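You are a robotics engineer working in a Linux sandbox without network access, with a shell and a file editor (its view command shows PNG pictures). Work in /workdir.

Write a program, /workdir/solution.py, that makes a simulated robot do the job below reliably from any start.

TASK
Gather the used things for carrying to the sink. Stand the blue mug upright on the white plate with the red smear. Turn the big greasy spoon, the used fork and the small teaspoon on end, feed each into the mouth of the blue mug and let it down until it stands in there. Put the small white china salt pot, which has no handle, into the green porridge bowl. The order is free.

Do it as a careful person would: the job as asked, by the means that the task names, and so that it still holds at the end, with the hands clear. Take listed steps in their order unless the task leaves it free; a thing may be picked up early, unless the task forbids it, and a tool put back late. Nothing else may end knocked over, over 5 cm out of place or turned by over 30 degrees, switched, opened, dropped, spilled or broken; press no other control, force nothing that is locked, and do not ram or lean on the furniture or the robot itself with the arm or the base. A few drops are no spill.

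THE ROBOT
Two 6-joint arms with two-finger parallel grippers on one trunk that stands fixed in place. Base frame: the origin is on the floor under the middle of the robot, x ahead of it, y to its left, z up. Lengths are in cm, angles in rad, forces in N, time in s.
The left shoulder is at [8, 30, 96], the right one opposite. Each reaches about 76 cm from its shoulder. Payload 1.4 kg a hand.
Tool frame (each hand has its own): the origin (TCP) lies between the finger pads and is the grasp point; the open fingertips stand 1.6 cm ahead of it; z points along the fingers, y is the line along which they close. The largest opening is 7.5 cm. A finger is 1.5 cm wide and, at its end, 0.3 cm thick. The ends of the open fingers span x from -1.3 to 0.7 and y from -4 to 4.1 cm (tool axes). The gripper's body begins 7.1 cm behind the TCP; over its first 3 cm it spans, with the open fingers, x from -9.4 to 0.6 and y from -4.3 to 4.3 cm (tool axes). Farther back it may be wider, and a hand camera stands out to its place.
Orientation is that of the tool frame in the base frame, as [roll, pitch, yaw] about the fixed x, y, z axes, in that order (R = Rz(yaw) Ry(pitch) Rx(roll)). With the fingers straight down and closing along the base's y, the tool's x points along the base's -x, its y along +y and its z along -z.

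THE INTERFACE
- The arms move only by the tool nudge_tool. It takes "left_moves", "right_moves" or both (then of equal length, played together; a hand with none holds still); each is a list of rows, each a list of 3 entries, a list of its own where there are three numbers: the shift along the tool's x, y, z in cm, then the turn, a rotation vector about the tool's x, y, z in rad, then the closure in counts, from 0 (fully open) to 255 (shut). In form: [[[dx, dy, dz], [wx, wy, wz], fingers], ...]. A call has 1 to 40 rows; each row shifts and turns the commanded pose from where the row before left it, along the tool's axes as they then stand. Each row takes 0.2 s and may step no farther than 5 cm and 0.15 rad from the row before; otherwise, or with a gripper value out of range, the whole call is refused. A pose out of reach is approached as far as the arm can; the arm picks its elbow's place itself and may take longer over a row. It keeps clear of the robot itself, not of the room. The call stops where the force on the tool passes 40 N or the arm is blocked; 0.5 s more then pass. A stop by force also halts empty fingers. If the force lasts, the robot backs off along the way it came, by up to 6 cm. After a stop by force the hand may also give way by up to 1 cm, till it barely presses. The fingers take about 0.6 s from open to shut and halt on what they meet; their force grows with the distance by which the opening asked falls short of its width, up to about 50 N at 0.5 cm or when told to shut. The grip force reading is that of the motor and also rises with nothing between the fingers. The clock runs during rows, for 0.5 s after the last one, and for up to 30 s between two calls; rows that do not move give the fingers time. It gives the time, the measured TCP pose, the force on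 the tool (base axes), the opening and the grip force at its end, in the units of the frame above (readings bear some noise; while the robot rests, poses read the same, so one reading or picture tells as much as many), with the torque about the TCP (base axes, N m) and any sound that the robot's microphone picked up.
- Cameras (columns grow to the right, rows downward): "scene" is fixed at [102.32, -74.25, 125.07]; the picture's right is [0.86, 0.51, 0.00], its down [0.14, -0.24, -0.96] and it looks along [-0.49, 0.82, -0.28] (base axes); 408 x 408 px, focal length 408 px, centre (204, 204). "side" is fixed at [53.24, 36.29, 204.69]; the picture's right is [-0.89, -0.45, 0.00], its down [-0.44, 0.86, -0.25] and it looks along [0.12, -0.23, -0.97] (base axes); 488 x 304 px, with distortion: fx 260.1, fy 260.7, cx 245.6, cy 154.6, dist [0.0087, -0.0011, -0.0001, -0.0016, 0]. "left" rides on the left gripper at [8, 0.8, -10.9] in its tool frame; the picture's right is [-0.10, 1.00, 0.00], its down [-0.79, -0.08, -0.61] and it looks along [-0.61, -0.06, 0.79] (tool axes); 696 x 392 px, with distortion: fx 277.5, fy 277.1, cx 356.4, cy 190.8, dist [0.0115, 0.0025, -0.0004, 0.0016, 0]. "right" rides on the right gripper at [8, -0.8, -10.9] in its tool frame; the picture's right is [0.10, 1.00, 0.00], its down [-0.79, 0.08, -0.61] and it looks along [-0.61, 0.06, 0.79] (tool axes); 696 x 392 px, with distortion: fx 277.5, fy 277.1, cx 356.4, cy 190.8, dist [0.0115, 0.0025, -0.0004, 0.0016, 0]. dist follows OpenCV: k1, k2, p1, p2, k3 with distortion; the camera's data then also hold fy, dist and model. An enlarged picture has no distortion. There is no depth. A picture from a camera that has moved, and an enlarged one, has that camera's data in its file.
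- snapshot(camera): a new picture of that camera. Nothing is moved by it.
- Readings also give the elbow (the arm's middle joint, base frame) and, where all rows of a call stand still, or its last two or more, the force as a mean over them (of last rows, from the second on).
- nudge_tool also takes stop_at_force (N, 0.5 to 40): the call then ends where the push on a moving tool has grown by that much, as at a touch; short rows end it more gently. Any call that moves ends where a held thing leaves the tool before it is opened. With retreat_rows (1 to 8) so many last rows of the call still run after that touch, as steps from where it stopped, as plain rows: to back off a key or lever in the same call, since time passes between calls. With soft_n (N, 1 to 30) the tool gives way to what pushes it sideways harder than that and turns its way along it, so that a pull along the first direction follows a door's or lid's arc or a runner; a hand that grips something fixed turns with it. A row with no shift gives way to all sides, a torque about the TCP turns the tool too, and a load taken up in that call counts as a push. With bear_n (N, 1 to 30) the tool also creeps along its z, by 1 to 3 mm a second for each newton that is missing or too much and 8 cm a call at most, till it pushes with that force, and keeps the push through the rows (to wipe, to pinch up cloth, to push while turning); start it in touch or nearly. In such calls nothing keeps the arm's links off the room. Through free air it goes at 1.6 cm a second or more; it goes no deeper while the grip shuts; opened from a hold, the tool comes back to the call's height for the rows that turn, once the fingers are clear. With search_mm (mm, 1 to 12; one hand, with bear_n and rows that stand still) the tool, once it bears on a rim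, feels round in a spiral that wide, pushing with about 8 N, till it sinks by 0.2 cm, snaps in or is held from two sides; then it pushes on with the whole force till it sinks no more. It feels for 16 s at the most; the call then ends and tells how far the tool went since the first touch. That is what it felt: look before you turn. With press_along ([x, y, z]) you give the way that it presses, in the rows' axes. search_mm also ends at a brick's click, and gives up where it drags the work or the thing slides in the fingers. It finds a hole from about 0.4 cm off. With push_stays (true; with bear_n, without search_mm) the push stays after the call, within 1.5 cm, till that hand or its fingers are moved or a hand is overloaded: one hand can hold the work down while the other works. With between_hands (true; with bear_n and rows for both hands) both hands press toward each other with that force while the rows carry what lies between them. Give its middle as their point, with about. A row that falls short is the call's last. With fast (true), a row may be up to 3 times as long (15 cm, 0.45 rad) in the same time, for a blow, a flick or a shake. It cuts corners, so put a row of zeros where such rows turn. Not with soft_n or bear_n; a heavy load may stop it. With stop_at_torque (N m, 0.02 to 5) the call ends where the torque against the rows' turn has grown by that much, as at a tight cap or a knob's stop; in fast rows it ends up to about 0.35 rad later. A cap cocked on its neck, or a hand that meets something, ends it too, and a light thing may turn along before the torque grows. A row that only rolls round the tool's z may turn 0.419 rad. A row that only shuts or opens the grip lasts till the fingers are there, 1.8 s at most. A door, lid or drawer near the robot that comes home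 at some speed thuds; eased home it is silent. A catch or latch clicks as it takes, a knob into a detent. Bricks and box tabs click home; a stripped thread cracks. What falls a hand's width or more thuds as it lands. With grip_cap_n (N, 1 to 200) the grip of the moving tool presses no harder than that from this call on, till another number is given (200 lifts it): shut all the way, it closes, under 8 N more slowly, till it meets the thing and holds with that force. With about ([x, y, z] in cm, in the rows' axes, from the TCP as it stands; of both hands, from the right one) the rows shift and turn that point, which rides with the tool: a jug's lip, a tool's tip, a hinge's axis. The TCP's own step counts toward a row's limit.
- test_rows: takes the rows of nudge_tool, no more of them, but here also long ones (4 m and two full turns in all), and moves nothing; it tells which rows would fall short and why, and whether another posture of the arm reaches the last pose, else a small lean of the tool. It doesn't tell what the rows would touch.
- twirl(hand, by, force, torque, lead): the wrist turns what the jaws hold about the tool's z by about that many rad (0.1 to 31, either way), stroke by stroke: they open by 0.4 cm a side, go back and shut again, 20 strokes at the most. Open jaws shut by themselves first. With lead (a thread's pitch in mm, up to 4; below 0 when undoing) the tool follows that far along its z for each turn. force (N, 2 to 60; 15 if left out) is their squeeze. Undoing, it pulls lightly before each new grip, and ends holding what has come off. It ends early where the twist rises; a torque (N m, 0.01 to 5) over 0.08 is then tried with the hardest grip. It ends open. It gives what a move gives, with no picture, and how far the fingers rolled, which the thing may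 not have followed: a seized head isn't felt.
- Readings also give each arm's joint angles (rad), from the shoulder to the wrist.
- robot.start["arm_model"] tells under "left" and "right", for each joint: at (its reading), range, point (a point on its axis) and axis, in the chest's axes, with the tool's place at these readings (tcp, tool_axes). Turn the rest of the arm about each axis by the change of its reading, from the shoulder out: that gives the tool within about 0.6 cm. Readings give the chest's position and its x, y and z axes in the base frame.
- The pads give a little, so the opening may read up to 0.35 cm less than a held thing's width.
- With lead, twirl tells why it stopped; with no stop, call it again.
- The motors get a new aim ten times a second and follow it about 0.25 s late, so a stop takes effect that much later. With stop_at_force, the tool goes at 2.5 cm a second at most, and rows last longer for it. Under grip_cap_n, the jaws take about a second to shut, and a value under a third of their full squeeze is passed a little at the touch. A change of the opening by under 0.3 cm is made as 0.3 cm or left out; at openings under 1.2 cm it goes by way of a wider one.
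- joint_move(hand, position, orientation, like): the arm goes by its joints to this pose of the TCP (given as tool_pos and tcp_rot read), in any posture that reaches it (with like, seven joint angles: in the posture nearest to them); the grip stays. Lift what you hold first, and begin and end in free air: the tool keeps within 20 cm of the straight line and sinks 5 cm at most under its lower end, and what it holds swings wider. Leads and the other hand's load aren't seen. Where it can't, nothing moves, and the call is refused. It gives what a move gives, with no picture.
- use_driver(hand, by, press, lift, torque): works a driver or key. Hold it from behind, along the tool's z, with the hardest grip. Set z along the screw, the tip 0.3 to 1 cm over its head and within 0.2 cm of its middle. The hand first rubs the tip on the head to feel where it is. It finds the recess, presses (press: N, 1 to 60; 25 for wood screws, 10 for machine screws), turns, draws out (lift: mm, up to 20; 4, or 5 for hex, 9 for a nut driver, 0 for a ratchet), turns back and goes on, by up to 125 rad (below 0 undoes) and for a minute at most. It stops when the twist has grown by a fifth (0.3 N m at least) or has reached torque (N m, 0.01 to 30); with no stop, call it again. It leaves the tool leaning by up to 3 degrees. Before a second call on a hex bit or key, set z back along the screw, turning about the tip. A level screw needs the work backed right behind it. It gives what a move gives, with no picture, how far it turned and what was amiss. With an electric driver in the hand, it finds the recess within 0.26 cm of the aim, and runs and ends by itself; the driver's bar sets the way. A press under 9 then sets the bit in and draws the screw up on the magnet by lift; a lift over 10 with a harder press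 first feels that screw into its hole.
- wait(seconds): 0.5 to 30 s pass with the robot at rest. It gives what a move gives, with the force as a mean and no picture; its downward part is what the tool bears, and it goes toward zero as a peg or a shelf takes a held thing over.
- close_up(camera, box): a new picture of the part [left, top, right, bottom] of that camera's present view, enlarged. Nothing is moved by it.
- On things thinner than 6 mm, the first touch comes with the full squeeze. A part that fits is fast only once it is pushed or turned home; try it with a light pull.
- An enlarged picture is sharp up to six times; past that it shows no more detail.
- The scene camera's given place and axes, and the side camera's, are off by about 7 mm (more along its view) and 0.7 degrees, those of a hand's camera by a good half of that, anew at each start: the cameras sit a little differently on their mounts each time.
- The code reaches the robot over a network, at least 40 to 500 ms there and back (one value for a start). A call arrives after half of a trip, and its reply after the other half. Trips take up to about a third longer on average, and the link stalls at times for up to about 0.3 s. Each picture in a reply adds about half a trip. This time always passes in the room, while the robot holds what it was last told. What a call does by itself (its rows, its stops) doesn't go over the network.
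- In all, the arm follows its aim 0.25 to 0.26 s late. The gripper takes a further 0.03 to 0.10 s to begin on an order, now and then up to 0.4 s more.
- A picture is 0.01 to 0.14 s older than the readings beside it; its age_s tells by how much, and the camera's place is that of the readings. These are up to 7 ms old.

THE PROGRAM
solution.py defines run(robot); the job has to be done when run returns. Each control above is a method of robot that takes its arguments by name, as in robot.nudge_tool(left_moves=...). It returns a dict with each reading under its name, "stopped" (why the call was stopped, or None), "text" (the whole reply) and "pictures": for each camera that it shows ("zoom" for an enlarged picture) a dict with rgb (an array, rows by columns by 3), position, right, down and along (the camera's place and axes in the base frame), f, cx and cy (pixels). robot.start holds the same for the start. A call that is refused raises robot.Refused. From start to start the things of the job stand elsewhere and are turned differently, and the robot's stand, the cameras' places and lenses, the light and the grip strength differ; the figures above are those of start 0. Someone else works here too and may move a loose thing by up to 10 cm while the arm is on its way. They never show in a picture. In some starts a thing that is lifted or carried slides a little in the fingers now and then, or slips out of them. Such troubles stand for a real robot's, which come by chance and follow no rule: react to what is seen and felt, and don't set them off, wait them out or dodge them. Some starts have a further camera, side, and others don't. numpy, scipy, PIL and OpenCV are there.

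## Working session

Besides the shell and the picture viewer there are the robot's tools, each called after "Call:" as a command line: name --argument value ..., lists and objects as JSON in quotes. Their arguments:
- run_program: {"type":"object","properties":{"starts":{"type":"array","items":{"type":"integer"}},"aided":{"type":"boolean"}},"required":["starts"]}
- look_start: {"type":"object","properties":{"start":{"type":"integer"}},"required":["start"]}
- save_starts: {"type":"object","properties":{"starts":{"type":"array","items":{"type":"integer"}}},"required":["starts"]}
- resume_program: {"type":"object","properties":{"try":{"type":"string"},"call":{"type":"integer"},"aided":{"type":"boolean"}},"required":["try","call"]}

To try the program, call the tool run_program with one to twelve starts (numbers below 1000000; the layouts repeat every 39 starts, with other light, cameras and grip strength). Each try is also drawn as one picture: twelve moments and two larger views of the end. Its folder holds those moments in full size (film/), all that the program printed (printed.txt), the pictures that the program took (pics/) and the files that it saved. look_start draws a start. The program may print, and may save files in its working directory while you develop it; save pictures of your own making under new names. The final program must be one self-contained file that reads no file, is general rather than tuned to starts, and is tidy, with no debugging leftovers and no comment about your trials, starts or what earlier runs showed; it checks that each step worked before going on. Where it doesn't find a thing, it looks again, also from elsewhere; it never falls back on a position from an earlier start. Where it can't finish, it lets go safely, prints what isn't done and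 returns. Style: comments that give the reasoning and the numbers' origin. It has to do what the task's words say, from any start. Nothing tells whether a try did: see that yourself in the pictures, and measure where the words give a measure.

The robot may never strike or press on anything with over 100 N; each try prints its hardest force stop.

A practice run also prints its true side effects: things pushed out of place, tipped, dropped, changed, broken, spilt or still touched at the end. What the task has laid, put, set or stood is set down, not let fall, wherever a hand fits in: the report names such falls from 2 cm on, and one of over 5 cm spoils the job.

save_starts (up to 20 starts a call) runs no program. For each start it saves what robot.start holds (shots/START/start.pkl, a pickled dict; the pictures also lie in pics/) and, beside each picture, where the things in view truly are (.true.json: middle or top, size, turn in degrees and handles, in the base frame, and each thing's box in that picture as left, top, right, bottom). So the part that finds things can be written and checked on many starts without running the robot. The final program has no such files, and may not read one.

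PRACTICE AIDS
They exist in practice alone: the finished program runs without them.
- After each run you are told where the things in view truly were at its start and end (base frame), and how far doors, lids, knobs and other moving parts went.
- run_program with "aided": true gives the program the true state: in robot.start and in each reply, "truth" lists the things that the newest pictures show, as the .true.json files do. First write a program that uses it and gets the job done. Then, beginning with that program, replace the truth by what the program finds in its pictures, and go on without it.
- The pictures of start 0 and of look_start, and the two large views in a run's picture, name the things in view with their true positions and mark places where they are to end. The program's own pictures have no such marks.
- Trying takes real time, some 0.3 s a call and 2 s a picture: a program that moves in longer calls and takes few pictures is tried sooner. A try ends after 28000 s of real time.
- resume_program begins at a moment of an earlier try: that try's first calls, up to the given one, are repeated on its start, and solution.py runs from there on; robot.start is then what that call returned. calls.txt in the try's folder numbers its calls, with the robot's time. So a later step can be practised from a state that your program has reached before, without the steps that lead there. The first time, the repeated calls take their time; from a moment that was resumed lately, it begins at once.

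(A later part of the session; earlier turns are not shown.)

```bash
cd /workdir; sed -n 860,1260p solution.py
```

```text
    """A spoon or fork lying on its back. Its origin is under its middle, its head along x."""

    THICKNESS = 0.24

    def __init__(self, name, profile, scale=1.0, tines=0.0):
        # The profile gives, from the handle's end on: distance, half the width, height.
        profile = np.array(profile) * scale
        self.name, self.length = name, profile[-1, 0]
        self.size = self.length / 2
        self.profile = profile - [self.size, 0, 0]
        edge = subdivide(self.profile, 0.6 * scale)
        self.edges = segments(edge, edge[::-1] * [1, -1, 1], np.array([edge[0] * [1, -1, 1], edge[0]]))
        if tines:
            tine = edge[edge[:, 0] > self.size - tines]
            self.edges = np.vstack([self.edges] + [segments(tine * [1, y, 1]) for y in (0.33, -0.33)])
        self.hull, self.tip = np.vstack([edge, edge * [1, -1, 1]]), self.point([self.size])
        edge = subdivide(self.profile, 0.9)
        centres = np.vstack([edge, edge * [1, -1, 1], edge[edge[:, 1] > 0.8] * [1, 0, 1]])
        self.balls = np.c_[centres, np.full(len(centres), 0.15)]

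    def distance(self, points):
        return ball_distance(points, self.balls)

    def point(self, x):
        return vec(x, 0, np.interp(x, self.profile[:, 0], self.profile[:, 2]))

    def lying(self, place, yaw, flipped, ground):
        """Its pose on uneven ground, to within 0.5 cm. It bears on its handle's end and its head."""
        pose = standing(place, 0, yaw)
        feet = pose(self.point(np.array([-0.75, 0.6]) * self.size))
        low, high = ground(feet) + flipped * np.array([0.6, 1.8])
        slope = (high - low) / (1.35 * self.size)
        R = rot(1, -np.arctan(slope)) @ rot(0, np.pi * flipped)
        return pose * Pose((low + 0.75 * self.size * slope) * UP, R)

    def stood(self, u, way):
        """Poses in the mug, for points of the unit cube.

        The head slides to the wall and the handle rests on the rim, up to 1.3 rad off the way
        it leant when it was let go.
        """
        foot = vec(span(u[:, 0], -3.0, -0.8), span(u[:, 1], -1.5, 1.5), MUG.floor)
        down = foot - vec(span(u[:, 2], 2.6, 3.5), 0, MUG.height)
        R = rot(2, bearing(down)) @ rot(1, np.arctan2(-down[:, 2], norm(down[:, :2])))
        pose = placed(R @ rot(0, span(u[:, 3], -4, 4)), [self.size, 0, 0.8], foot)
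        return Pose(R=rot(2, way + span(u[:, 4], -1.3, 1.3))) * pose

    def outline(self, eye):
        """The near edge shows its lower side, the far edge its upper one."""
        near = np.tanh(self.edges[..., 1:2] * eye[1])
        return self.edges - near * np.sign(eye[2]) * self.THICKNESS / 2 * UP


class Fingers:
    """The edges of each open finger that its own camera sees: the pad's two, and the back's."""

    size = 4.0
    EDGES = ([[0.47, 3.78, 1.57], [-0.2, 3.78, 1.68], [-0.9, 3.77, 1.23], [-2.37, 3.74, -0.97],
              [-3.6, 3.75, -2.85]],
             [[0.51, 3.75, 1.35], [0.93, 3.75, -3.22], [1.18, 3.75, -5.89]],
             [[0.6, 4.01, 1.43], [0.6, 4.52, -1.3], [0.8, 5.33, -3.72], [1.0, 5.85, -5.56]])

    def outline(self, eye):
        return segments(*[subdivide(line, 0.2) * [1, side, 1] for line in self.EDGES for side in (1, -1)])


# Profiles give radius and height; `floor` is the height of the bottom inside.
MUG_PROFILE = [[3.3, 0], [3.75, 0.3], [3.88, 1.0], [3.88, 5.0], [3.88, 9.2], [3.85, 9.5]]
MUG = Vessel("blue mug", MUG_PROFILE, 0.38, 0.7, "blue", handle=True, side_tilt=np.pi / 2)
COFFEE = Vessel("yellow mug", MUG_PROFILE, 0.38, 0.7, "yellow", handle=True)
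PLATE = Vessel("plate", [[6.0, 0], [9.92, 2.0]], 0, 0.7, "white")
BOWL = Vessel("green bowl", [[3.5, 0], [5.0, 1.2], [6.3, 2.8], [7.1, 4.6], [7.45, 6.8]], 0.35, 0.8, "green")
POT = Vessel("salt pot", [[2.0, 0], [2.7, 0.3], [3.05, 0.9], [3.4, 2.6], [3.57, 4.0], [3.3, 5.5],
                          [2.65, 7.4]], 0.3, 0.5, "white", side_tilt=1.38)
SPOON_PROFILE = [[0, 0.25, 0.3], [0.3, 0.52, 0.27], [0.8, 0.62, 0.24], [2.2, 0.61, 0.2], [4.5, 0.56, 0.5],
                 [8.0, 0.42, 1.1], [11.5, 0.28, 1.65], [12.4, 0.33, 1.6], [12.9, 0.85, 1.45],
                 [13.6, 1.45, 1.35], [14.5, 1.83, 1.3], [15.6, 1.97, 1.3], [16.8, 1.8, 1.3],
                 [17.9, 1.3, 1.3], [18.6, 0.7, 1.3], [18.9, 0, 1.3]]
SPOON = Cutlery("big spoon", SPOON_PROFILE)
TEASPOON = Cutlery("teaspoon", SPOON_PROFILE, scale=14.0 / 18.9)
FORK = Cutlery("fork", [[0, 0.2, 0.3], [0.3, 0.48, 0.27], [0.8, 0.56, 0.24], [2.3, 0.55, 0.2],
                        [4.5, 0.5, 0.4], [8.0, 0.38, 0.9], [11.3, 0.25, 1.35], [12.0, 0.45, 1.25],
                        [13.0, 1.0, 0.95], [14.2, 1.25, 0.45], [15.3, 1.22, 0.2], [16.5, 1.18, 0.45],
                        [18.0, 1.1, 1.2], [19.5, 1.05, 2.1]], tines=5.0)
VESSELS, CUTLERY = (PLATE, MUG, BOWL, POT, COFFEE), (TEASPOON, FORK, SPOON)


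def colour_score(thing, poses, views):
    """The share of a vessel's marks that have the right colour, were it at each of the poses."""
    marks = thing.colour_marks()
    right, weight = np.zeros((2, len(marks), len(poses.p)))
    for view in views:
        tints = {name: tint(view.rgb, name).astype(np.float32) for name in {m[2] for m in marks}}
        near, free = np.flatnonzero(view.may_show(poses.p, thing.size)), view.free
        for k, (ring, (out, up), name, wanted) in enumerate(marks):
            normals = Pose(R=poses.R[near])(out * ring[1:] * [1, 1, 0] / ring[0, 0] + up * UP)
            points = poses[near](ring[1:])
            sight, uv = view.pose.p - points, view.project(points)
            facing = np.maximum((sight * normals).sum(-1) / norm(sight) - 0.1, 0) * sample(free, uv)
            has = sample(tints[name], uv)
            right[k, near] += (facing * (has if wanted else 1 - has)).sum(-1)
            weight[k, near] += facing.sum(-1)
    # Marks that are out of sight count as doubtful. One kind that is wrong spoils the whole.
    return np.exp(np.log((right + 0.15) / (weight + 0.5)).mean(0))


def turn_to_handle(thing, pose, views):
    """Turns a mug about its axis till its handle has its colour. Over its own body that tells nothing."""
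    if not len(thing.bar):
        return pose
    turned = pose * Pose(R=rot(2, np.radians(np.arange(0, 360, 4))))
    votes = np.zeros(len(turned.p))
    for view in views:
        body = np.zeros_like(view.free)
        corners = view.project(pose(thing.hull))
        if corners.min() > -1e4:
            cv2.fillConvexPoly(body, cv2.convexHull(corners.round().astype(np.int32)), 1)
            vote = (2 * tint(view.rgb, thing.colour) - 1.0) * view.free * (1 - body)
            votes += sample(vote.astype(np.float32), view.project(turned(thing.bar))).sum(-1)
    return turned[ndimage.gaussian_filter1d(votes, 1.5, mode="wrap").argmax()]


def find_vessel(thing, views, places, fallen=False):
    """Colour names the likely poses; the outline picks among them. Gives pose and score."""
    attitudes = [Pose(places)]
    if fallen and thing.side_tilt:
        attitudes += [placed(rot(2, yaw) @ rot(1, thing.side_tilt), thing.height / 2 * UP,
                             places + thing.radius * UP) for yaw in np.arange(8) * np.pi / 4]
    colours = np.array([colour_score(thing, poses, views) for poses in attitudes])
    best, best_score = attitudes[0][colours[0].argmax()], 0.0
    for _ in range(24 + len(attitudes)):
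        i, k = np.unravel_index(colours.argmax(), colours.shape)
        if colours[i, k] < 0.3 or best_score > 0.55 * colours[i, k] ** 0.5:  # No outline scores more.
            break
        colours[i, norm(places - places[k]) < 3.5] = 0
        pose = attitudes[i][k]
        pose, score = fit_outline(thing, pose, views, [2.2, 2.2, 0, 0, 0, 0.5 * pose.toppled],
                                  thing.level_frame(pose), finest=0.2)
        score *= colour_score(thing, pose[None], views)[0] ** 0.5
        if score > best_score:
            best, best_score = pose, score
    # A toppled thing may lie on the plate's slope.
    spread = np.r_[0.6, 0.6, best.toppled * np.array([0.8, 0, 0.15, 0.15])]
    best = turn_to_handle(thing, fit_outline(thing, best, views, spread, thing.level_frame(best))[0], views)
    return best, presence(thing, best, views) * colour_score(thing, best[None], views)[0] ** 0.5


def find_clutter(views, points):
    """The points that look coloured from all sides, and so lie in something such as a brush."""
    seen = np.array([view.sees(points) for view in views])
    vivid = [sample(cv2.dilate(tint(view.rgb, "vivid").astype(np.float32), None), view.project(points))
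             for view in views]
    points = points[(seen * vivid).sum(0) > 0.7 * np.maximum(seen.sum(0), 2)]
    return points[(cdist(points, points) < 2.5).sum(1) > 5]  # Lone ones are glints.


def ground_edges(views):
    """The views' edges, laid on the map at the height of a handle."""
    total, weight = np.zeros(MAP.shape[:2], np.complex64), np.zeros(MAP.shape[:2], np.float32)
    coarse = MAP[::4, ::4] + 0.8 * UP
    for view in views:
        # Steep, close views count most: the pieces are not flat, and their edges are fine.
        steepness = (view.pose.p[2] - COUNTER) / norm(coarse - view.pose.p)
        trust = view.sees(coarse) * steepness ** 3 * np.minimum(view.scale(coarse) / 9, 1) ** 2
        trust = cv2.resize(trust.astype(np.float32), MAP.shape[1::-1])
        field = view.field(0)
        rows, columns = np.nonzero(norm(field) * view.free > 0.15)
        strength = field[rows, columns, 0] + 1j * field[rows, columns, 1]
        way = np.exp(0.5j * np.angle(strength))
        spots = view.on_level(vec(columns, rows), COUNTER + 0.8)
        steps = view.on_level(vec(columns + way.real, rows + way.imag), COUNTER + 0.8) - spots
        cells = map_cell(spots).round().astype(int)
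        inside = ((cells >= 0) & (cells < MAP.shape[1::-1])).all(1)
        drawn = np.zeros_like(total)
        np.add.at(drawn, (cells[inside, 1], cells[inside, 0]),
                  (np.abs(strength) * np.minimum(norm(steps), 0.3) * np.exp(2j * bearing(steps)))[inside])
        total += trust * drawn
        weight += trust
    return total / np.maximum(weight, 0.3)


def cutlery_candidates(thing, edges, allowed, count=8):
    """The places and turns at which a piece's outline fits the map of edges best."""
    rows, columns = (np.flatnonzero(allowed.any(axis)) for axis in (1, 0))
    window = np.s_[max(rows[0] - 60, 0):rows[-1] + 60, max(columns[0] - 60, 0):columns[-1] + 60]
    shape = [fft.next_fast_len(n) for n in edges[window].shape]
    smooth = ndimage.gaussian_filter(edges[window], 1.0)
    spectrum = fft.fft2(smooth / (np.abs(smooth) + 0.1), shape)  # Faint edges count nearly in full.
    # A line that runs on past the ends is the worktop's front or a joint, and counts against.
    beyond = segments(*[subdivide([[way * (thing.size + 1), y, 0], [way * (thing.size + 5), y, 0]], 0.5)
                        for way in (1, -1) for y in (0.3, -0.3)])
    weights = np.r_[np.ones(len(thing.edges)), np.full(len(beyond), -0.7 * len(thing.edges) / len(beyond))]
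    best, turn = np.zeros((2, *shape))
    for yaw in np.radians(np.arange(0, 180, 3)):
        pieces = np.vstack([thing.edges, beyond]) @ rot(2, yaw).T
        cells = (pieces.mean(1) * MAP_SCALE).round().astype(int)
        template = np.zeros(shape, np.complex64)
        ways = bearing(pieces[:, 1] - pieces[:, 0])
        np.add.at(template, (cells[:, 0], cells[:, 1]), weights * np.exp(-2j * ways))
        # Mirroring the template through its middle turns the piece end for end.
        for angle, kernel in ((yaw + np.pi, fft.fft2(template)), (yaw, fft.fft2(template.conj()).conj())):
            response = fft.ifft2(spectrum * kernel).real
            turn[response > best] = angle
            best = np.maximum(best, response)
    places = MAP[window]
    best = best[:places.shape[0], :places.shape[1]] * allowed[window]
    found = []
    for _ in range(count):
        cell = np.unravel_index(best.argmax(), best.shape)
        found.append(standing(places[cell], COUNTER, turn[cell]))
        best[norm(places - places[cell]) < 2.5] = 0
    return found


def likeness(thing, pose, views):
    """Like presence, but both sides of head and handle have to show, which no plain edge achieves."""
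    total, share = np.zeros((2, 4))
    for outline, support, weight in best_supports(thing, pose, views):
        x, y, _ = outline.mean(1).T
        part = 2 * (x > 0.28 * thing.size) + (y > 0)
        total += weight * np.bincount(part, support, 4) / len(part)
        share += weight * np.bincount(part, minlength=4) / len(part)
    return np.exp(np.log(np.maximum(total / np.maximum(share, 0.05), 0.02)).mean())


def overlap(thing, pose, other, other_pose):
    """Whether a piece of cutlery and another thing would be in the same place."""
    return np.mean(other.distance((other_pose.inv() * pose)(thing.hull)) < 0.7) > 0.3


def find_cutlery(things, views, zones, taken, ground=None):
    """Pose and score of each piece that is found. Each spot goes to the piece that fits best.

    With `ground` given, a piece may also have fallen onto the plate, or landed face down.
    """
    edges, fits, found = ground_edges(views), [], {}
    taken = {other: pose for other, pose in taken.items() if not (ground and other is PLATE)}
    for thing in things:
        for guess in [guess for zone in zones for guess in cutlery_candidates(thing, edges, zone)]:
            for yaw in guess.yaw + np.array([0, np.pi]):  # The flat map does not tell head from handle.
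                starts = [standing(guess.p, COUNTER, yaw)]
                starts += [thing.lying(guess.p, yaw, flipped, ground) for flipped in (0, 1) if ground]
                for start in starts:
                    pose = fit_outline(thing, start, views, [1.6, 0.6, 0, 0, 0, 0.06], finest=0.15)[0]
                    fits.append((thing, pose, likeness(thing, pose, views)))
    for thing, pose, _ in sorted(fits, key=lambda fit: -fit[2]):
        if thing not in found and not any(overlap(thing, pose, *other) for other in taken.items()):
            pose = fit_outline(thing, pose, views, [0.4, 0.4, 0, 0, 0, 0.03])[0]
            for roll in (0.4, -0.4, 0) if ground else ():  # It may have come to rest on one side of its head.
                middle = pose * Pose(thing.point(0))
                rolled = middle * Pose(R=rot(0, roll)) * Pose(-thing.point(0))
                rolled = fit_outline(thing, rolled, views, [0.6, 0.4, 0.6, 0.3, 0.08, 0.04], middle)[0]
                pose = max(pose, rolled, key=lambda pose: likeness(thing, pose, views))
            taken[thing], found[thing] = pose, (pose, likeness(thing, pose, views))
    return found


# --------------------------------------------------------------------------------------------
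# Room to move
# --------------------------------------------------------------------------------------------

class Room:
    """What one arm has to keep clear of.

    That is the worktop up to `floor`, the known things, the robot, and everything outside
    the polygon `bounds`, where tall things may stand that have not been looked at.
    """

    def __init__(self, bounds, things, balls, floor=COUNTER):
        self.walls = ConvexHull(bounds).equations
        self.things = [(thing, pose.inv()) for thing, pose in things.items()]
        self.balls, self.floor = balls, floor

    def clearance(self, balls, tips=0):
        """The least room around some balls. The first `tips` of them may touch the worktop."""
        centres = balls[..., :3]
        room = centres[..., 2] - self.floor
        room[..., :tips] = np.inf
        room = np.minimum(room, -(centres[..., :2] @ self.walls[:, :2].T + self.walls[:, 2]).max(-1)
                          + balls[..., 3])
        for thing, back in self.things:
            local = back(centres)
            near = norm(local) < thing.size + 12
            room[near] = np.minimum(room[near], thing.distance(local[near]))
        return (np.minimum(room, ball_distance(centres, self.balls)) - balls[..., 3]).min(-1)


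def barrier(x):
    """A cost that is small for ample x, 1 at x = 1, and 8 where nothing is left."""
    return np.where(x > 0.25, 1 / np.maximum(x, 0.25), 8 - 16 * x)


def optimise(cost, size, guess=None):
    """Minimises a function on the unit cube: random points, then ever closer kin of the best.

    A guess is kept if it is nearly as good, so that a plan does not change without need.
    """
    points = RANDOM.random((3000 * size, size))
    costs = cost(points)
    for width in np.geomspace(0.2, 0.02, max(6, size)):
        best = np.argsort(costs)[:40]
        changes = width * RANDOM.normal(size=(800, size)) * (RANDOM.random((800, size)) < 0.5)
        fresh = np.clip(points[RANDOM.choice(best, 800)] + changes, 0, 1)
        points, costs = np.vstack([points[best], fresh]), np.r_[costs[best], cost(fresh)]
    if guess is not None and cost(guess[None])[0] < costs.min() + 1:
        return cost(guess[None])[0], guess
    return costs.min(), points[costs.argmin()]


def find_path(start, goal, spread, room_at, margin=2.0, preferred=()):
    """A short polyline between two states along which all clearances stay above the margin.

    States are scaled so that a unit is about a centimetre. If neither a preferred way nor the
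    straight one is free, random states make a graph, and only the links of its shortest route are
    ever tested. Close to an end at which a clearance is less than the margin, that much is enough.
    """
    ends = np.array([start, goal])
    end_room = np.minimum(room_at(ends), margin) - 0.25

    def free(states):
        needed = end_room + 0.15 * norm(states[:, None] - ends)[..., None]
        return (room_at(states) >= np.minimum(needed.min(1), margin)).all(1)

    for way in (*preferred, ends):
        if free(subdivide(way, 1.0)).all():
            return way
    for width in (0.4, 1.0, 2.0):
        share = np.clip(RANDOM.uniform(-0.3, 1.3, (700, 1)), 0, 1)
        nodes = start + share * (goal - start) + width * spread * RANDOM.normal(
            size=(700, len(start))) * RANDOM.uniform(0.2, 1, (700, 1))
        nodes = np.vstack([ends, nodes[free(nodes)][:70]])
        costs, tested = norm(nodes[:, None] - nodes) + 4, set()
        for _ in range(400):
            before = dijkstra(costs, indices=0, return_predecessors=True)[1]
            if before[1] < 0:
                break
            route = [1]
            while route[0] != 0:
                route.insert(0, before[route[0]])
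            for i, j in zip(route, route[1:]):
                if (i, j) not in tested and not free(subdivide(nodes[[i, j]], 1.0)).all():
                    costs[i, j] = costs[j, i] = 0
                    break
                tested.add((i, j))
            else:
                return nodes[route]
    raise Setback("there is no free way")


# --------------------------------------------------------------------------------------------
# The workplace: getting about in it, and looking around
# --------------------------------------------------------------------------------------------

# About how far the hand moves for a radian of each joint.
JOINT_LEVER = np.array([45.0, 45, 35, 24, 18, 12])
# Folded up over its base and turned outward, an arm is out of the way and out of the pictures.
PARKED = np.array([-0.6, -0.55, 1.75, 1.3, np.pi / 2, 0])
TALLEST = COUNTER + 9.5  # The mugs are the tallest things near the worktop's front.
SURE, CLEAR = 0.24, 0.37  # A thing that is there scores 0.3 to 0.7 on its outline, a chance fit 0.1 to 0.2.
HOMES = {POT: BOWL, MUG: PLATE, FORK: MUG, SPOON: MUG, TEASPOON: MUG}


class Workplace:
    def __init__(self, robot):
        self.link = Link(robot)
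        self.arms = [Arm(self.link, name) for name in ("left", "right")]
        self.cameras = [FixedCamera(name, picture) for name, picture in robot.start["pictures"].items()
                        if name in ("scene", "side")]
        self.poses = {}  # Where each thing was last seen, unless it is in a hand or in the mug.
        self.missing = set(VESSELS + CUTLERY)  # Things that have to be searched for.
        self.in_mug = {}  # The poses of cutlery that stands in the mug, relative to it.
        self.fed = False  # Whether cutlery has been taken to the mug, so that it may hold some.
        self.tried = []  # The spots in the mug at which a piece's head has been let down in vain.
        self.rested = set()  # Things that have been put down on their way, to be taken anew.
        self.fruitless = dict.fromkeys(VESSELS + CUTLERY, 0)  # How often each was searched for in vain.
        self.extent = []  # Points around the places where things of the job were found.
        self.stone = self.worktop = None  # Spots of bare worktop, and the polygon around them.
        self.clutter = np.zeros((0, 3))  # Points of low things that are no part of the job.
        places = vec(*grid(np.arange(0.0, 95), np.arange(-105.0, 105)), COUNTER)
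        self.places = places[self.reach(places) < 82]
        self.lattice = self.places[(self.places[:, :2] % 3 == 0).all(1)]  # Enough to aim cameras by.

    def partner(self, arm):
        return self.arms[arm is self.arms[0]]

    def reach(self, points):
        return np.minimum(*[norm((points - arm.base)[..., :2]) for arm in self.arms])

    def off_stone(self, points):
        """How far points lie outside the part of the worktop that has been seen."""
        return (points[..., :2] @ self.worktop[:, :2].T + self.worktop[:, 2]).max(-1)

    def ground(self, points):
        """The height of what lies under some points: the worktop, or the plate."""
        apart = norm((points - self.poses.get(PLATE, Pose()).p)[..., :2])
        on_plate = np.interp(apart, [6.5, PLATE.lip], [PLATE.floor, PLATE.height])
        return COUNTER + on_plate * (apart < PLATE.lip + 0.3)

    # ---- moving

    def room(self, arm, without=None, floor=COUNTER, near=50, partner_at=None, berth=4):
```

```bash
cd /workdir; sed -n 1260,1650p solution.py
```

```text
    def room(self, arm, without=None, floor=COUNTER, near=50, partner_at=None, berth=4):
        """The room for an arm: `near` around the arms' bases, and as far as the things of the job."""
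        partner = self.partner(arm)
        bounds = [each.base + circle(near, 0, 16) for each in self.arms] + self.extent
        # The trunk: a mast between the shoulders, and the bench that they stand on.
        balls = [vec(-4, 0, np.arange(90, 150, 5), 6), vec(*grid([-2, 8], np.arange(-35, 36, 7)), 84, 8),
                 vec(*arm.base[:2], [92, 97], 6), vec(*self.clutter.T, 1.5)]
        # Balls miss the corners of the housings, so the other arm gets a wide berth.
        balls += [partner.balls(q, partner.gap) + [0, 0, 0, berth] for q in partner_at or [partner.joints]]
        if partner.load:
            balls.append(carry_balls(partner.pose * partner.grasp, partner.load.balls))
        if MUG in self.poses:
            for thing, pose in self.in_mug.items():
                handle = carry_balls(pose, thing.balls)
                balls.append(carry_balls(self.poses[MUG], handle[handle[:, 2] > MUG.height]))
        things = {thing: pose for thing, pose in self.poses.items() if thing is not without}
        return Room(np.vstack(bounds)[:, :2], things, np.vstack(balls), floor)

    @staticmethod
    def hand_room(arm, room, q, gap, tips=0):
        """Clearance of an arm at some joint angles, from the room and from itself."""
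        balls = arm.balls(q, gap)
        hand, upper_arm = balls[..., :-LINK_COUNT, None, :], balls[..., None, -3:, :]
        apart = norm((hand - upper_arm)[..., :3]) - (hand + upper_arm)[..., 3]
        return np.minimum(room.clearance(balls[..., :-3, :], tips), apart.min((-1, -2)))

    def sheaf_room(self, balls):
        """Clearance from the funnel over the mug in which handles may lean, as they roll about in it.

        They rise up to 17.5 cm over the mug's foot, at up to 35 degrees. A knock on one topples the mug.
        """
        if not self.fed or MUG not in self.poses:
            return np.full(balls.shape[:-2], 100.0)
        centres = self.poses[MUG].inv()(balls[..., :3])
        out, up = norm(centres[..., :2]), centres[..., 2]
        beside = np.minimum(0.82 * (out - MUG.radius) - 0.57 * (up - MUG.height), 20)
        return (np.maximum(np.maximum(beside, out - 9), up - 17.5) - balls[..., 3]).min(-1)

    def room_at(self, arm, room, q):
        """Clearances of an arm: from the room, from the handles in the mug, and that of its load."""
        load = room.clearance(carry_balls(arm.fk(q) * arm.grasp, arm.load.balls)) if arm.load else 100
        return vec(self.hand_room(arm, room, q, arm.gap), self.sheaf_room(arm.balls(q, arm.gap)), load)

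    def travel(self, arm, goal, room=None):
        """Goes to some joint angles, around whatever is in the way."""
        room = room or self.room(arm)

        def room_at(states):
            q = states / JOINT_LEVER
            limit = np.minimum(q - JOINT_LOW, JOINT_HIGH - q).min(-1)
            return np.c_[self.room_at(arm, room, q), 4 + 100 * limit]

        path = find_path(arm.joints * JOINT_LEVER, goal * JOINT_LEVER, np.full(6, 14.0), room_at)
        arm.follow(path[1:] / JOINT_LEVER)

    def carry(self, arm, goal):
        """Takes the load to a pose. China that is upright goes by a way on which it stays so."""
        room, start = self.room(arm), arm.pose * arm.grasp
        if arm.load in CUTLERY or start.toppled:
            return self.travel(arm, arm.ik(goal * arm.grasp.inv())[0])

        def solve(states):  # The load's place, and its turn at a lever of 15 cm.
            turned = Pose(states[:, :3], Rotation.from_rotvec(states[:, 3:] / 15).as_matrix() @ start.R)
            return arm.ik(turned * arm.grasp.inv())

        def room_at(states):
            q, margin = solve(states)
            return np.c_[self.room_at(arm, room, q), 3 + 100 * margin]

        ends, low_ways = [np.r_[start.p, 0, 0, 0], np.r_[goal.p, 15 * (goal * start.inv()).turn()]], []
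        # China should never have farther to fall than need be, so it rises only where it has to.
        for low in np.arange(max(start.p[2], COUNTER + 3.1), goal.p[2] - 2):
            for share in np.arange(0.15, 0.7, 0.05):
                low_ways.append(span(np.c_[[0, 0.1, share, share + 0.15, 1]], *ends))
                low_ways[-1][1:4, 2] = low, low, goal.p[2]
        low_ways.sort(key=lambda way: subdivide(way, 0.5)[:, 2].mean())
        # The margin is wide, as a load sags when the arm stretches.
        path = find_path(*ends, np.array([10, 10, 5, 0, 0, 4]), room_at, 3.0, low_ways)
        arm.follow(solve(subdivide(path, 0.5))[0], 2.5)

    def rising(self, arm, q):
        """The way on which the shoulder raises the hand till it is above all things. It never lacks reach."""
        way = q - np.linspace(0, 0.5, 26)[:, None] * [0, 1, 0, 0, 0, 0]
        hand = arm.balls(way, arm.gap)[:, :-LINK_COUNT]
        clear = ((hand[..., 2] - hand[..., 3]).min(1) > TALLEST + 1) & (self.sheaf_room(hand) > 2)
        return way[:1 + np.append(clear, True).argmax()]

    def rise(self, arm):
        way = self.rising(arm, arm.joints)
        if len(way) > 1:
            arm.follow(way, 2.0)

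    def withdraw(self, arm):
        self.rise(arm)
        self.park(arm)

    def park(self, arm):
        if np.abs(arm.joints - PARKED).max() > 0.05:
            self.travel(arm, PARKED, self.room(arm, floor=TALLEST, near=54))

    # ---- looking

    def take(self, source, box=None):
        """A new view, enlarged if a box is given, with the robot masked out of it."""
        if box is None:
            picture = self.link.call("snapshot", camera=source.name)["pictures"][source.name]
        else:
            picture = self.link.call("close_up", camera=source.name, box=box)["pictures"]["zoom"]
        view = View(source, picture)
        view.vessels = {thing: pose for thing, pose in self.poses.items()
                        if thing in VESSELS and thing not in self.missing}
        view.vessels.update({arm.load: arm.pose * arm.grasp for arm in self.arms if arm.load in VESSELS})
        for arm in self.arms:
            if arm is not source:
                view.hide_balls(arm.balls(arm.joints, arm.gap))
                continue
            for side in (1, -1):
                finger = np.array([[0.6, 0, 1.9], [-1.3, 0, 1.9], [0.6, 0.5, 1.9], [1.3, 2.5, -4.0],
                                   [1.3, 2.5, -6.2], [-6, 0, -4], [-9, 0, -6], [-9, 2, -6]])
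                view.hide_hull(arm.pose((finger + [0, arm.gap / 2, 0]) * [1, side, 1]), 8)
            view.hide_hull(arm.pose(vec(*grid([0.9, -9], [-4.8, 4.8], [-5.3, -8.5]))), 8)
        return view

    def zoom(self, source, points):
        """An enlarged view of some points, at 20 pixels to the cm or less; None if none show."""
        view = source.preview()
        uv, size = view.project(points), np.array(view.rgb.shape[1::-1])
        inside = ((uv > 0) & (uv < size)).all(1)
        if inside.mean() < 0.15:
            return None
        low, high = uv[inside].min(0) - 3, uv[inside].max(0) + 3
        share = max(((high - low) / size).max(), view.scale(points[inside].mean(0)) / 20, 1 / 6)
        if share > 0.8:
            return self.take(source)
        middle = np.clip((low + high) / 2, share * size / 2, size - share * size / 2)
        box = np.r_[middle - share * size / 2, middle + share * size / 2]
        return self.take(source, box.round().astype(int).tolist())

    def glance(self, points, worker=None):
        """Views of some points and 3 cm around them, from all cameras as they stand."""
        around = np.vstack([points + way for way in circle(3.0, 0, 4)])
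        views = [view for source in self.cameras + self.arms if (view := self.zoom(source, around))]
        for view in views:
            if view.source is worker:  # It is fixed to the jaws, whatever errors the arm has.
                view.doubt = 0.15
        return views

    def tiles(self, camera, area):
        """Up to six enlarged views that cover an area of the worktop at 9 pixels to the cm."""
        view, views = camera.preview(), []
        size = np.array(view.rgb.shape[1::-1])
        area = area[view.sees(area)]
        uv, left = view.project(area), np.ones(len(area), bool)
        halves = size / 2 / np.clip(9 / view.scale(area), 1, 6)[:, None]
        middles = np.clip(uv, halves, size - halves)
        covers = (np.abs(uv - middles[:, None]) < 0.96 * halves[:, None]).all(-1)
        while len(views) < 6 and left.sum() > 0.04 * len(area):
            k = (covers & left).sum(1).argmax()
            left &= ~covers[k]
            box = np.r_[middles[k] - halves[k], middles[k] + halves[k]]
            views.append(self.take(camera, box.round().astype(int).tolist()))
        return views

    def viewpoints(self, arm, room, points, steepest, farthest):
        """Random postures that are clear, and how well the hand's camera sees each point from each."""

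        def covers(eyes, points):
            local = eyes.inv()(points)
            across, down = np.moveaxis(local[..., :2] / np.maximum(local[..., 2:], 1e-3), -1, 0)
            # The picture is free above the fingertips, and lower down to the sides of the hand.
            free = (np.abs(across) < 1.1) & (down > -0.62) & (down < np.maximum(np.abs(across) - 0.5, -0.2))
            steep = (eyes.p[:, 2:] - points[:, 2]) / norm(local)
            return free * (norm(local) < farthest) * np.clip((steep - steepest) / 0.15 + 0.5, 0, 1)

        q = RANDOM.uniform([-1.3, -0.7, 0.5, -0.2, 0.7, -2.0], [1.3, 1.1, 2.4, 1.48, 2.45, 2.0], (60000, 6))
        tools = arm.fk(q)
        above = (tools.p[:, 2] > room.floor + 3) & (tools.p[:, 2] < 130)
        q, eyes = q[above], tools[above] * arm.mount
        promise = covers(eyes, RANDOM.choice(points, 24)).mean(1) * RANDOM.uniform(0.3, 1, len(q))
        q = np.vstack([arm.joints, q[np.argsort(-promise)[:1500]]])
        q = q[self.room_at(arm, room, q).min(1) > 3]
        return q, covers(arm.fk(q) * arm.mount, points)

    def sweep(self, arm, area, unseen, least, most):
        """Views of an area from one hand, each the one that shows most that is still unseen."""
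        room = self.room(arm, floor=TALLEST + 1.5, near=54)
        q, covers = self.viewpoints(arm, room, area, 0.65, 45)
        chosen, views = [], []
        while len(chosen) < min(most, len(q)):
            gains = covers @ (unseen + 0.05)
            # Unlike postures are what tells one joint's error from another's.
            for k in chosen:
                gains *= np.minimum(norm((q - q[k])[:, 3:]), 1.0)
            new = (covers[gains.argmax()] * unseen).mean()
            if gains.max() == 0 or (len(chosen) >= least and new < 0.025):
                break
            chosen.append(gains.argmax())
            unseen *= 1 - 0.8 * covers[chosen[-1]]
        while chosen:
            k = min(chosen, key=lambda k: norm((q[k] - arm.joints) * JOINT_LEVER))
            chosen.remove(k)
            self.travel(arm, q[k], room)
            views.append(self.take(arm))
        self.park(arm)
        return views

    def watch(self, worker, postures, points):
        """Aims the idle hand's camera at some points, keeping clear of where the worker will go."""
        arm = self.partner(worker)
        postures = [(1 - share) * worker.joints + share * postures[0] for share in (0, 0.3, 0.6)] + postures
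        room = self.room(arm, floor=TALLEST + 3, partner_at=postures)
        q, covers = self.viewpoints(arm, room, points, 0.15, 70)
        if len(q) == 0:
            return self.travel(arm, PARKED)
        eyes = (arm.fk(q) * arm.mount).p
        # Lines of sight to a few of the points, all but their ends, have to be free.
        aims = points[np.linspace(0, len(points) - 1, 5).astype(int)]
        lines = eyes[:, None, None] + np.linspace(0.3, 0.88, 10)[:, None] * (aims - eyes[:, None])[:, :, None]
        room = self.room(arm, near=90, partner_at=postures[-1:], berth=0)
        free = (room.clearance(np.pad(lines, [(0, 0)] * 3 + [(0, 1)])) > 0.5).mean(1)
        # A view at right angles to the scene camera's tells what that one cannot.
        ways = np.vstack([self.cameras[0].preview().pose.p, eyes]) - points.mean(0)
        ways /= norm(ways)[:, None]
        stretch = norm((arm.fk(q).p - arm.base)[:, :2])
        merit = (covers.mean(1) * free * (1.3 - 0.5 * (ways[1:] @ ways[0]) ** 2 + 0.3 * ways[1:, 2])
                 - np.maximum(stretch - 25, 0) / 80 - norm((q - arm.joints) * JOINT_LEVER) / 400)
        self.travel(arm, q[merit.argmax()])

    def fit_mount(self, arm, views):
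        """Finds where the camera sits from the fingers, which stay put while the room blurs away."""
        mean = View(arm, self.link.robot.start["pictures"][arm.name])
        mean.pose = arm.given_mount
        mean.fields = {0: np.mean([edge_field(view.rgb) for view in views], 0)}
        fits = [fit_outline(Fingers(), Pose(), [mean], [1.0, 1.0, 2.0, 0, 0, 0], Pose(R=mean.pose.R), 0.02)
                for _ in range(4)]
        arm.mount = max(fits, key=lambda fit: fit[1])[0].inv() * arm.given_mount

    def survey(self):
        """Lifts the hands, looks the worktop over, calibrates and finds the things."""
        for arm in self.arms:
            # The hands may begin beside the worktop and below it: first straight up.
            # They lean back on the way, as the wrist cannot point straight down up there.
            tool = arm.pose
            if tool.p[2] < TALLEST + 3:
                arm.glide(Pose(vec(*tool.p[:2], TALLEST + 4), tool.R @ rot(1, -0.3)), speed=3.5)
            self.park(arm)
        for camera in self.cameras:
            camera.overview = self.take(camera)
        plate, score = find_vessel(PLATE, [camera.overview for camera in self.cameras], self.places)
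        area = self.around(plate if score > 0.05 else None)
        groups = [self.tiles(camera, area) for camera in self.cameras]
        unseen = (self.reach(area) < 62) * 1.0
        for arm in self.arms:
            views = self.sweep(arm, area, unseen, 6, 10)
            if views:
                self.fit_mount(arm, views)
            groups += [[view] for view in views]
        self.stone = calibrate([group for group in groups if group])
        self.worktop = ConvexHull(self.stone[:, :2]).equations
        views = sum(groups, [])
        self.clutter = find_clutter(views, self.places + 1.8 * UP)
        self.search(VESSELS + CUTLERY, views, plate.p, 200, fallen=False)
        if self.missing:  # Even the yellow mug has to be found before the work, as it may be in the way.
            views += self.look_over(self.around(self.poses.get(PLATE)), 6)
            self.search([thing for thing in VESSELS + CUTLERY if thing in self.missing],
                        views, plate.p, 200, fallen=False)

    def around(self, plate):
        """Spots to be looked at. The plate lies amid the other things; without it, they are all in reach."""
        area = self.lattice[(self.reach(self.lattice) > 22) & (self.reach(self.lattice) < 76)]
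        if plate is None:
            return area
        way = (area - plate.p)[:, :2]
        return area[(norm(way) < 50) & (way @ plate.p[:2] > -25 * norm(plate.p[:2]))]

    def look_over(self, area, most):
        """New views of an area, from the fixed cameras and from the hands that are empty."""
        views, unseen = sum([self.tiles(camera, area) for camera in self.cameras], []), np.ones(len(area))
        for arm in self.arms:
            if len(area) and not arm.load:
                views += self.sweep(arm, area, unseen, 1, most)
        return views

    def search(self, things, views, centre, radius, fallen):
        """Finds missing things in some views, within a radius of a point."""

        def zones(points):
            """On the matched stone, and beyond it, where floor and cupboards would crowd out the rest."""
            near, off = norm((points - centre)[..., :2]) < radius, self.off_stone(points)
            return near & (off < 7), near & (off >= 7) & (off < 25)

        def note(thing, pose, score):
            if score > (SURE if thing in VESSELS else CLEAR):
                self.poses[thing] = pose
                self.missing.discard(thing)
                self.extent.append(pose.p + circle(20 if thing is PLATE else thing.size + 3, 0, 8))
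                if thing in VESSELS:
                    self.clutter = self.clutter[norm(self.clutter - pose.p) > thing.size + 1]
                    for view in views:
                        view.vessels[thing] = pose

        for thing in [thing for thing in things if thing in VESSELS]:
            places = self.places.copy()
            for other, pose in self.known().items():
                apart = norm((places - pose.p)[:, :2])
                if other is HOMES.get(thing) or (fallen and other is PLATE and thing in HOMES):
                    places[apart < other.radius, 2] = pose.p[2] + other.floor
                elif other in VESSELS and HOMES.get(other) is not thing:
                    places = places[apart > other.radius + 2]
            # Beyond the stone, other china shows only in part, and may pass for it by a little.
            fits = [(*find_vessel(thing, views, places[zone], fallen), trust)
                    for zone, trust in zip(zones(places), (1, 0.75)) if zone.any()]
            if fits:
                pose, score, trust = max(fits, key=lambda fit: fit[1] * fit[2])
                note(thing, pose, score * trust)
        pieces, reached = [thing for thing in things if thing in CUTLERY], self.reach(MAP) < 76
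        cells = [zone & reached for zone in zones(MAP) if (zone & reached).any()]
        if pieces and cells:
            found = find_cutlery(pieces, views, cells, self.known(), self.ground if fallen else None)
            for thing, fit in found.items():
                note(thing, *fit)

    def known(self):
        return {thing: pose for thing, pose in self.poses.items() if thing not in self.missing}

    def seek(self, thing):
        """Looks for a missing thing from new places: as far as it may have been moved, then all over."""
        for arm in self.arms:
            if not arm.load:
                self.withdraw(arm)
        stages = (12, 2), (24, 4), (200, 8)  # The radius, and the number of views from each hand.
        centre, before = self.poses.get(thing, Pose()).p, self.fruitless[thing]
        margin = max(self.off_stone(centre) * (thing in self.poses), 0) + 7 + 9 * before
        for radius, most in stages if thing in self.poses and not before else stages[2:]:
            near = norm((self.lattice - centre)[:, :2]) < radius + thing.size
            views = self.look_over(self.lattice[near & (self.off_stone(self.lattice) < margin)], most)
            self.search([thing], views, centre, radius, fallen=True)
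            if radius > 12 and thing in self.missing and thing in CUTLERY and MUG in self.known():
                mug = self.poses[MUG]
                if norm((centre - mug.p)[:2]) < 8:  # It left the hand over the mug, and lies nowhere around.
                    top = mug.shifted(6 * UP)(MUG.hull)
                    views = [view for view in views if view.source in self.arms and view.sees(top).all()]
                    self.find_in_mug(thing, bearing(mug.p), views + self.glance(top))
            if thing not in self.missing:
                return
        self.fruitless[thing] += 1
        raise Setback(f"the {thing.name} cannot be found")

    def find_in_mug(self, thing, way, views, before=()):
        """Notes a missing piece as being in the mug if a handle shows there that did not before.

        `way` is the bearing toward which it should lean.
        """
        mug, handle = self.poses[MUG], thing.edges[thing.edges[:, 0, 0] < thing.size - MUG.height]

        def loss(u):
            poses = mug * thing.stood(u, way - mug.yaw)
            seen = {view: view.sees(poses(handle[:, 0])) for view in (*views, *before)}
            shown = {view: (view.support(handle, poses, 0.15) * seen[view]).mean(-1) for view in seen}
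            new = sum(shown[view] for view in views) - sum(np.maximum(shown[view], 0) for view in before)
            # A view in which the robot hides the handle has no say, but one view alone is less sure.
            return np.zeros(len(u)) - new / np.maximum(sum(seen[view].mean(-1) for view in views), 1.3)

        cost, u = optimise(loss, 5)
        if -cost > (SURE + CLEAR) / 2:
            self.in_mug[thing] = thing.stood(u[None], way - mug.yaw)[0]
            self.missing.discard(thing)
            del self.poses[thing]

    def confirm(self, thing, views):
        """Checks that a thing is still about where it was. Gives its pose as the working hand has it.

        Its height is left a little free, as the hand may be higher or lower than it is thought.
        """
        old = self.poses[thing]
        if thing in VESSELS:
            spread = [1.5, 1.5, 0.4, 0, 0, 0.2 * old.toppled]
            pose, score = track(thing, old, views, spread, thing.level_frame(old))
            pose = turn_to_handle(thing, pose, views)
        else:
            askew = old.tilt > 0.02
            pose, score = track(thing, old, views, [1, 1, 0.4, 0.15 * askew, 0.05 * askew, 0.08])
        if score < SURE:
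            self.missing.add(thing)
            raise Setback(f"the {thing.name} is not where it was")
        self.poses[thing] = Pose(vec(*pose.p[:2], old.p[2]), pose.R)
        self.missing.discard(thing)
        return pose


# --------------------------------------------------------------------------------------------
```

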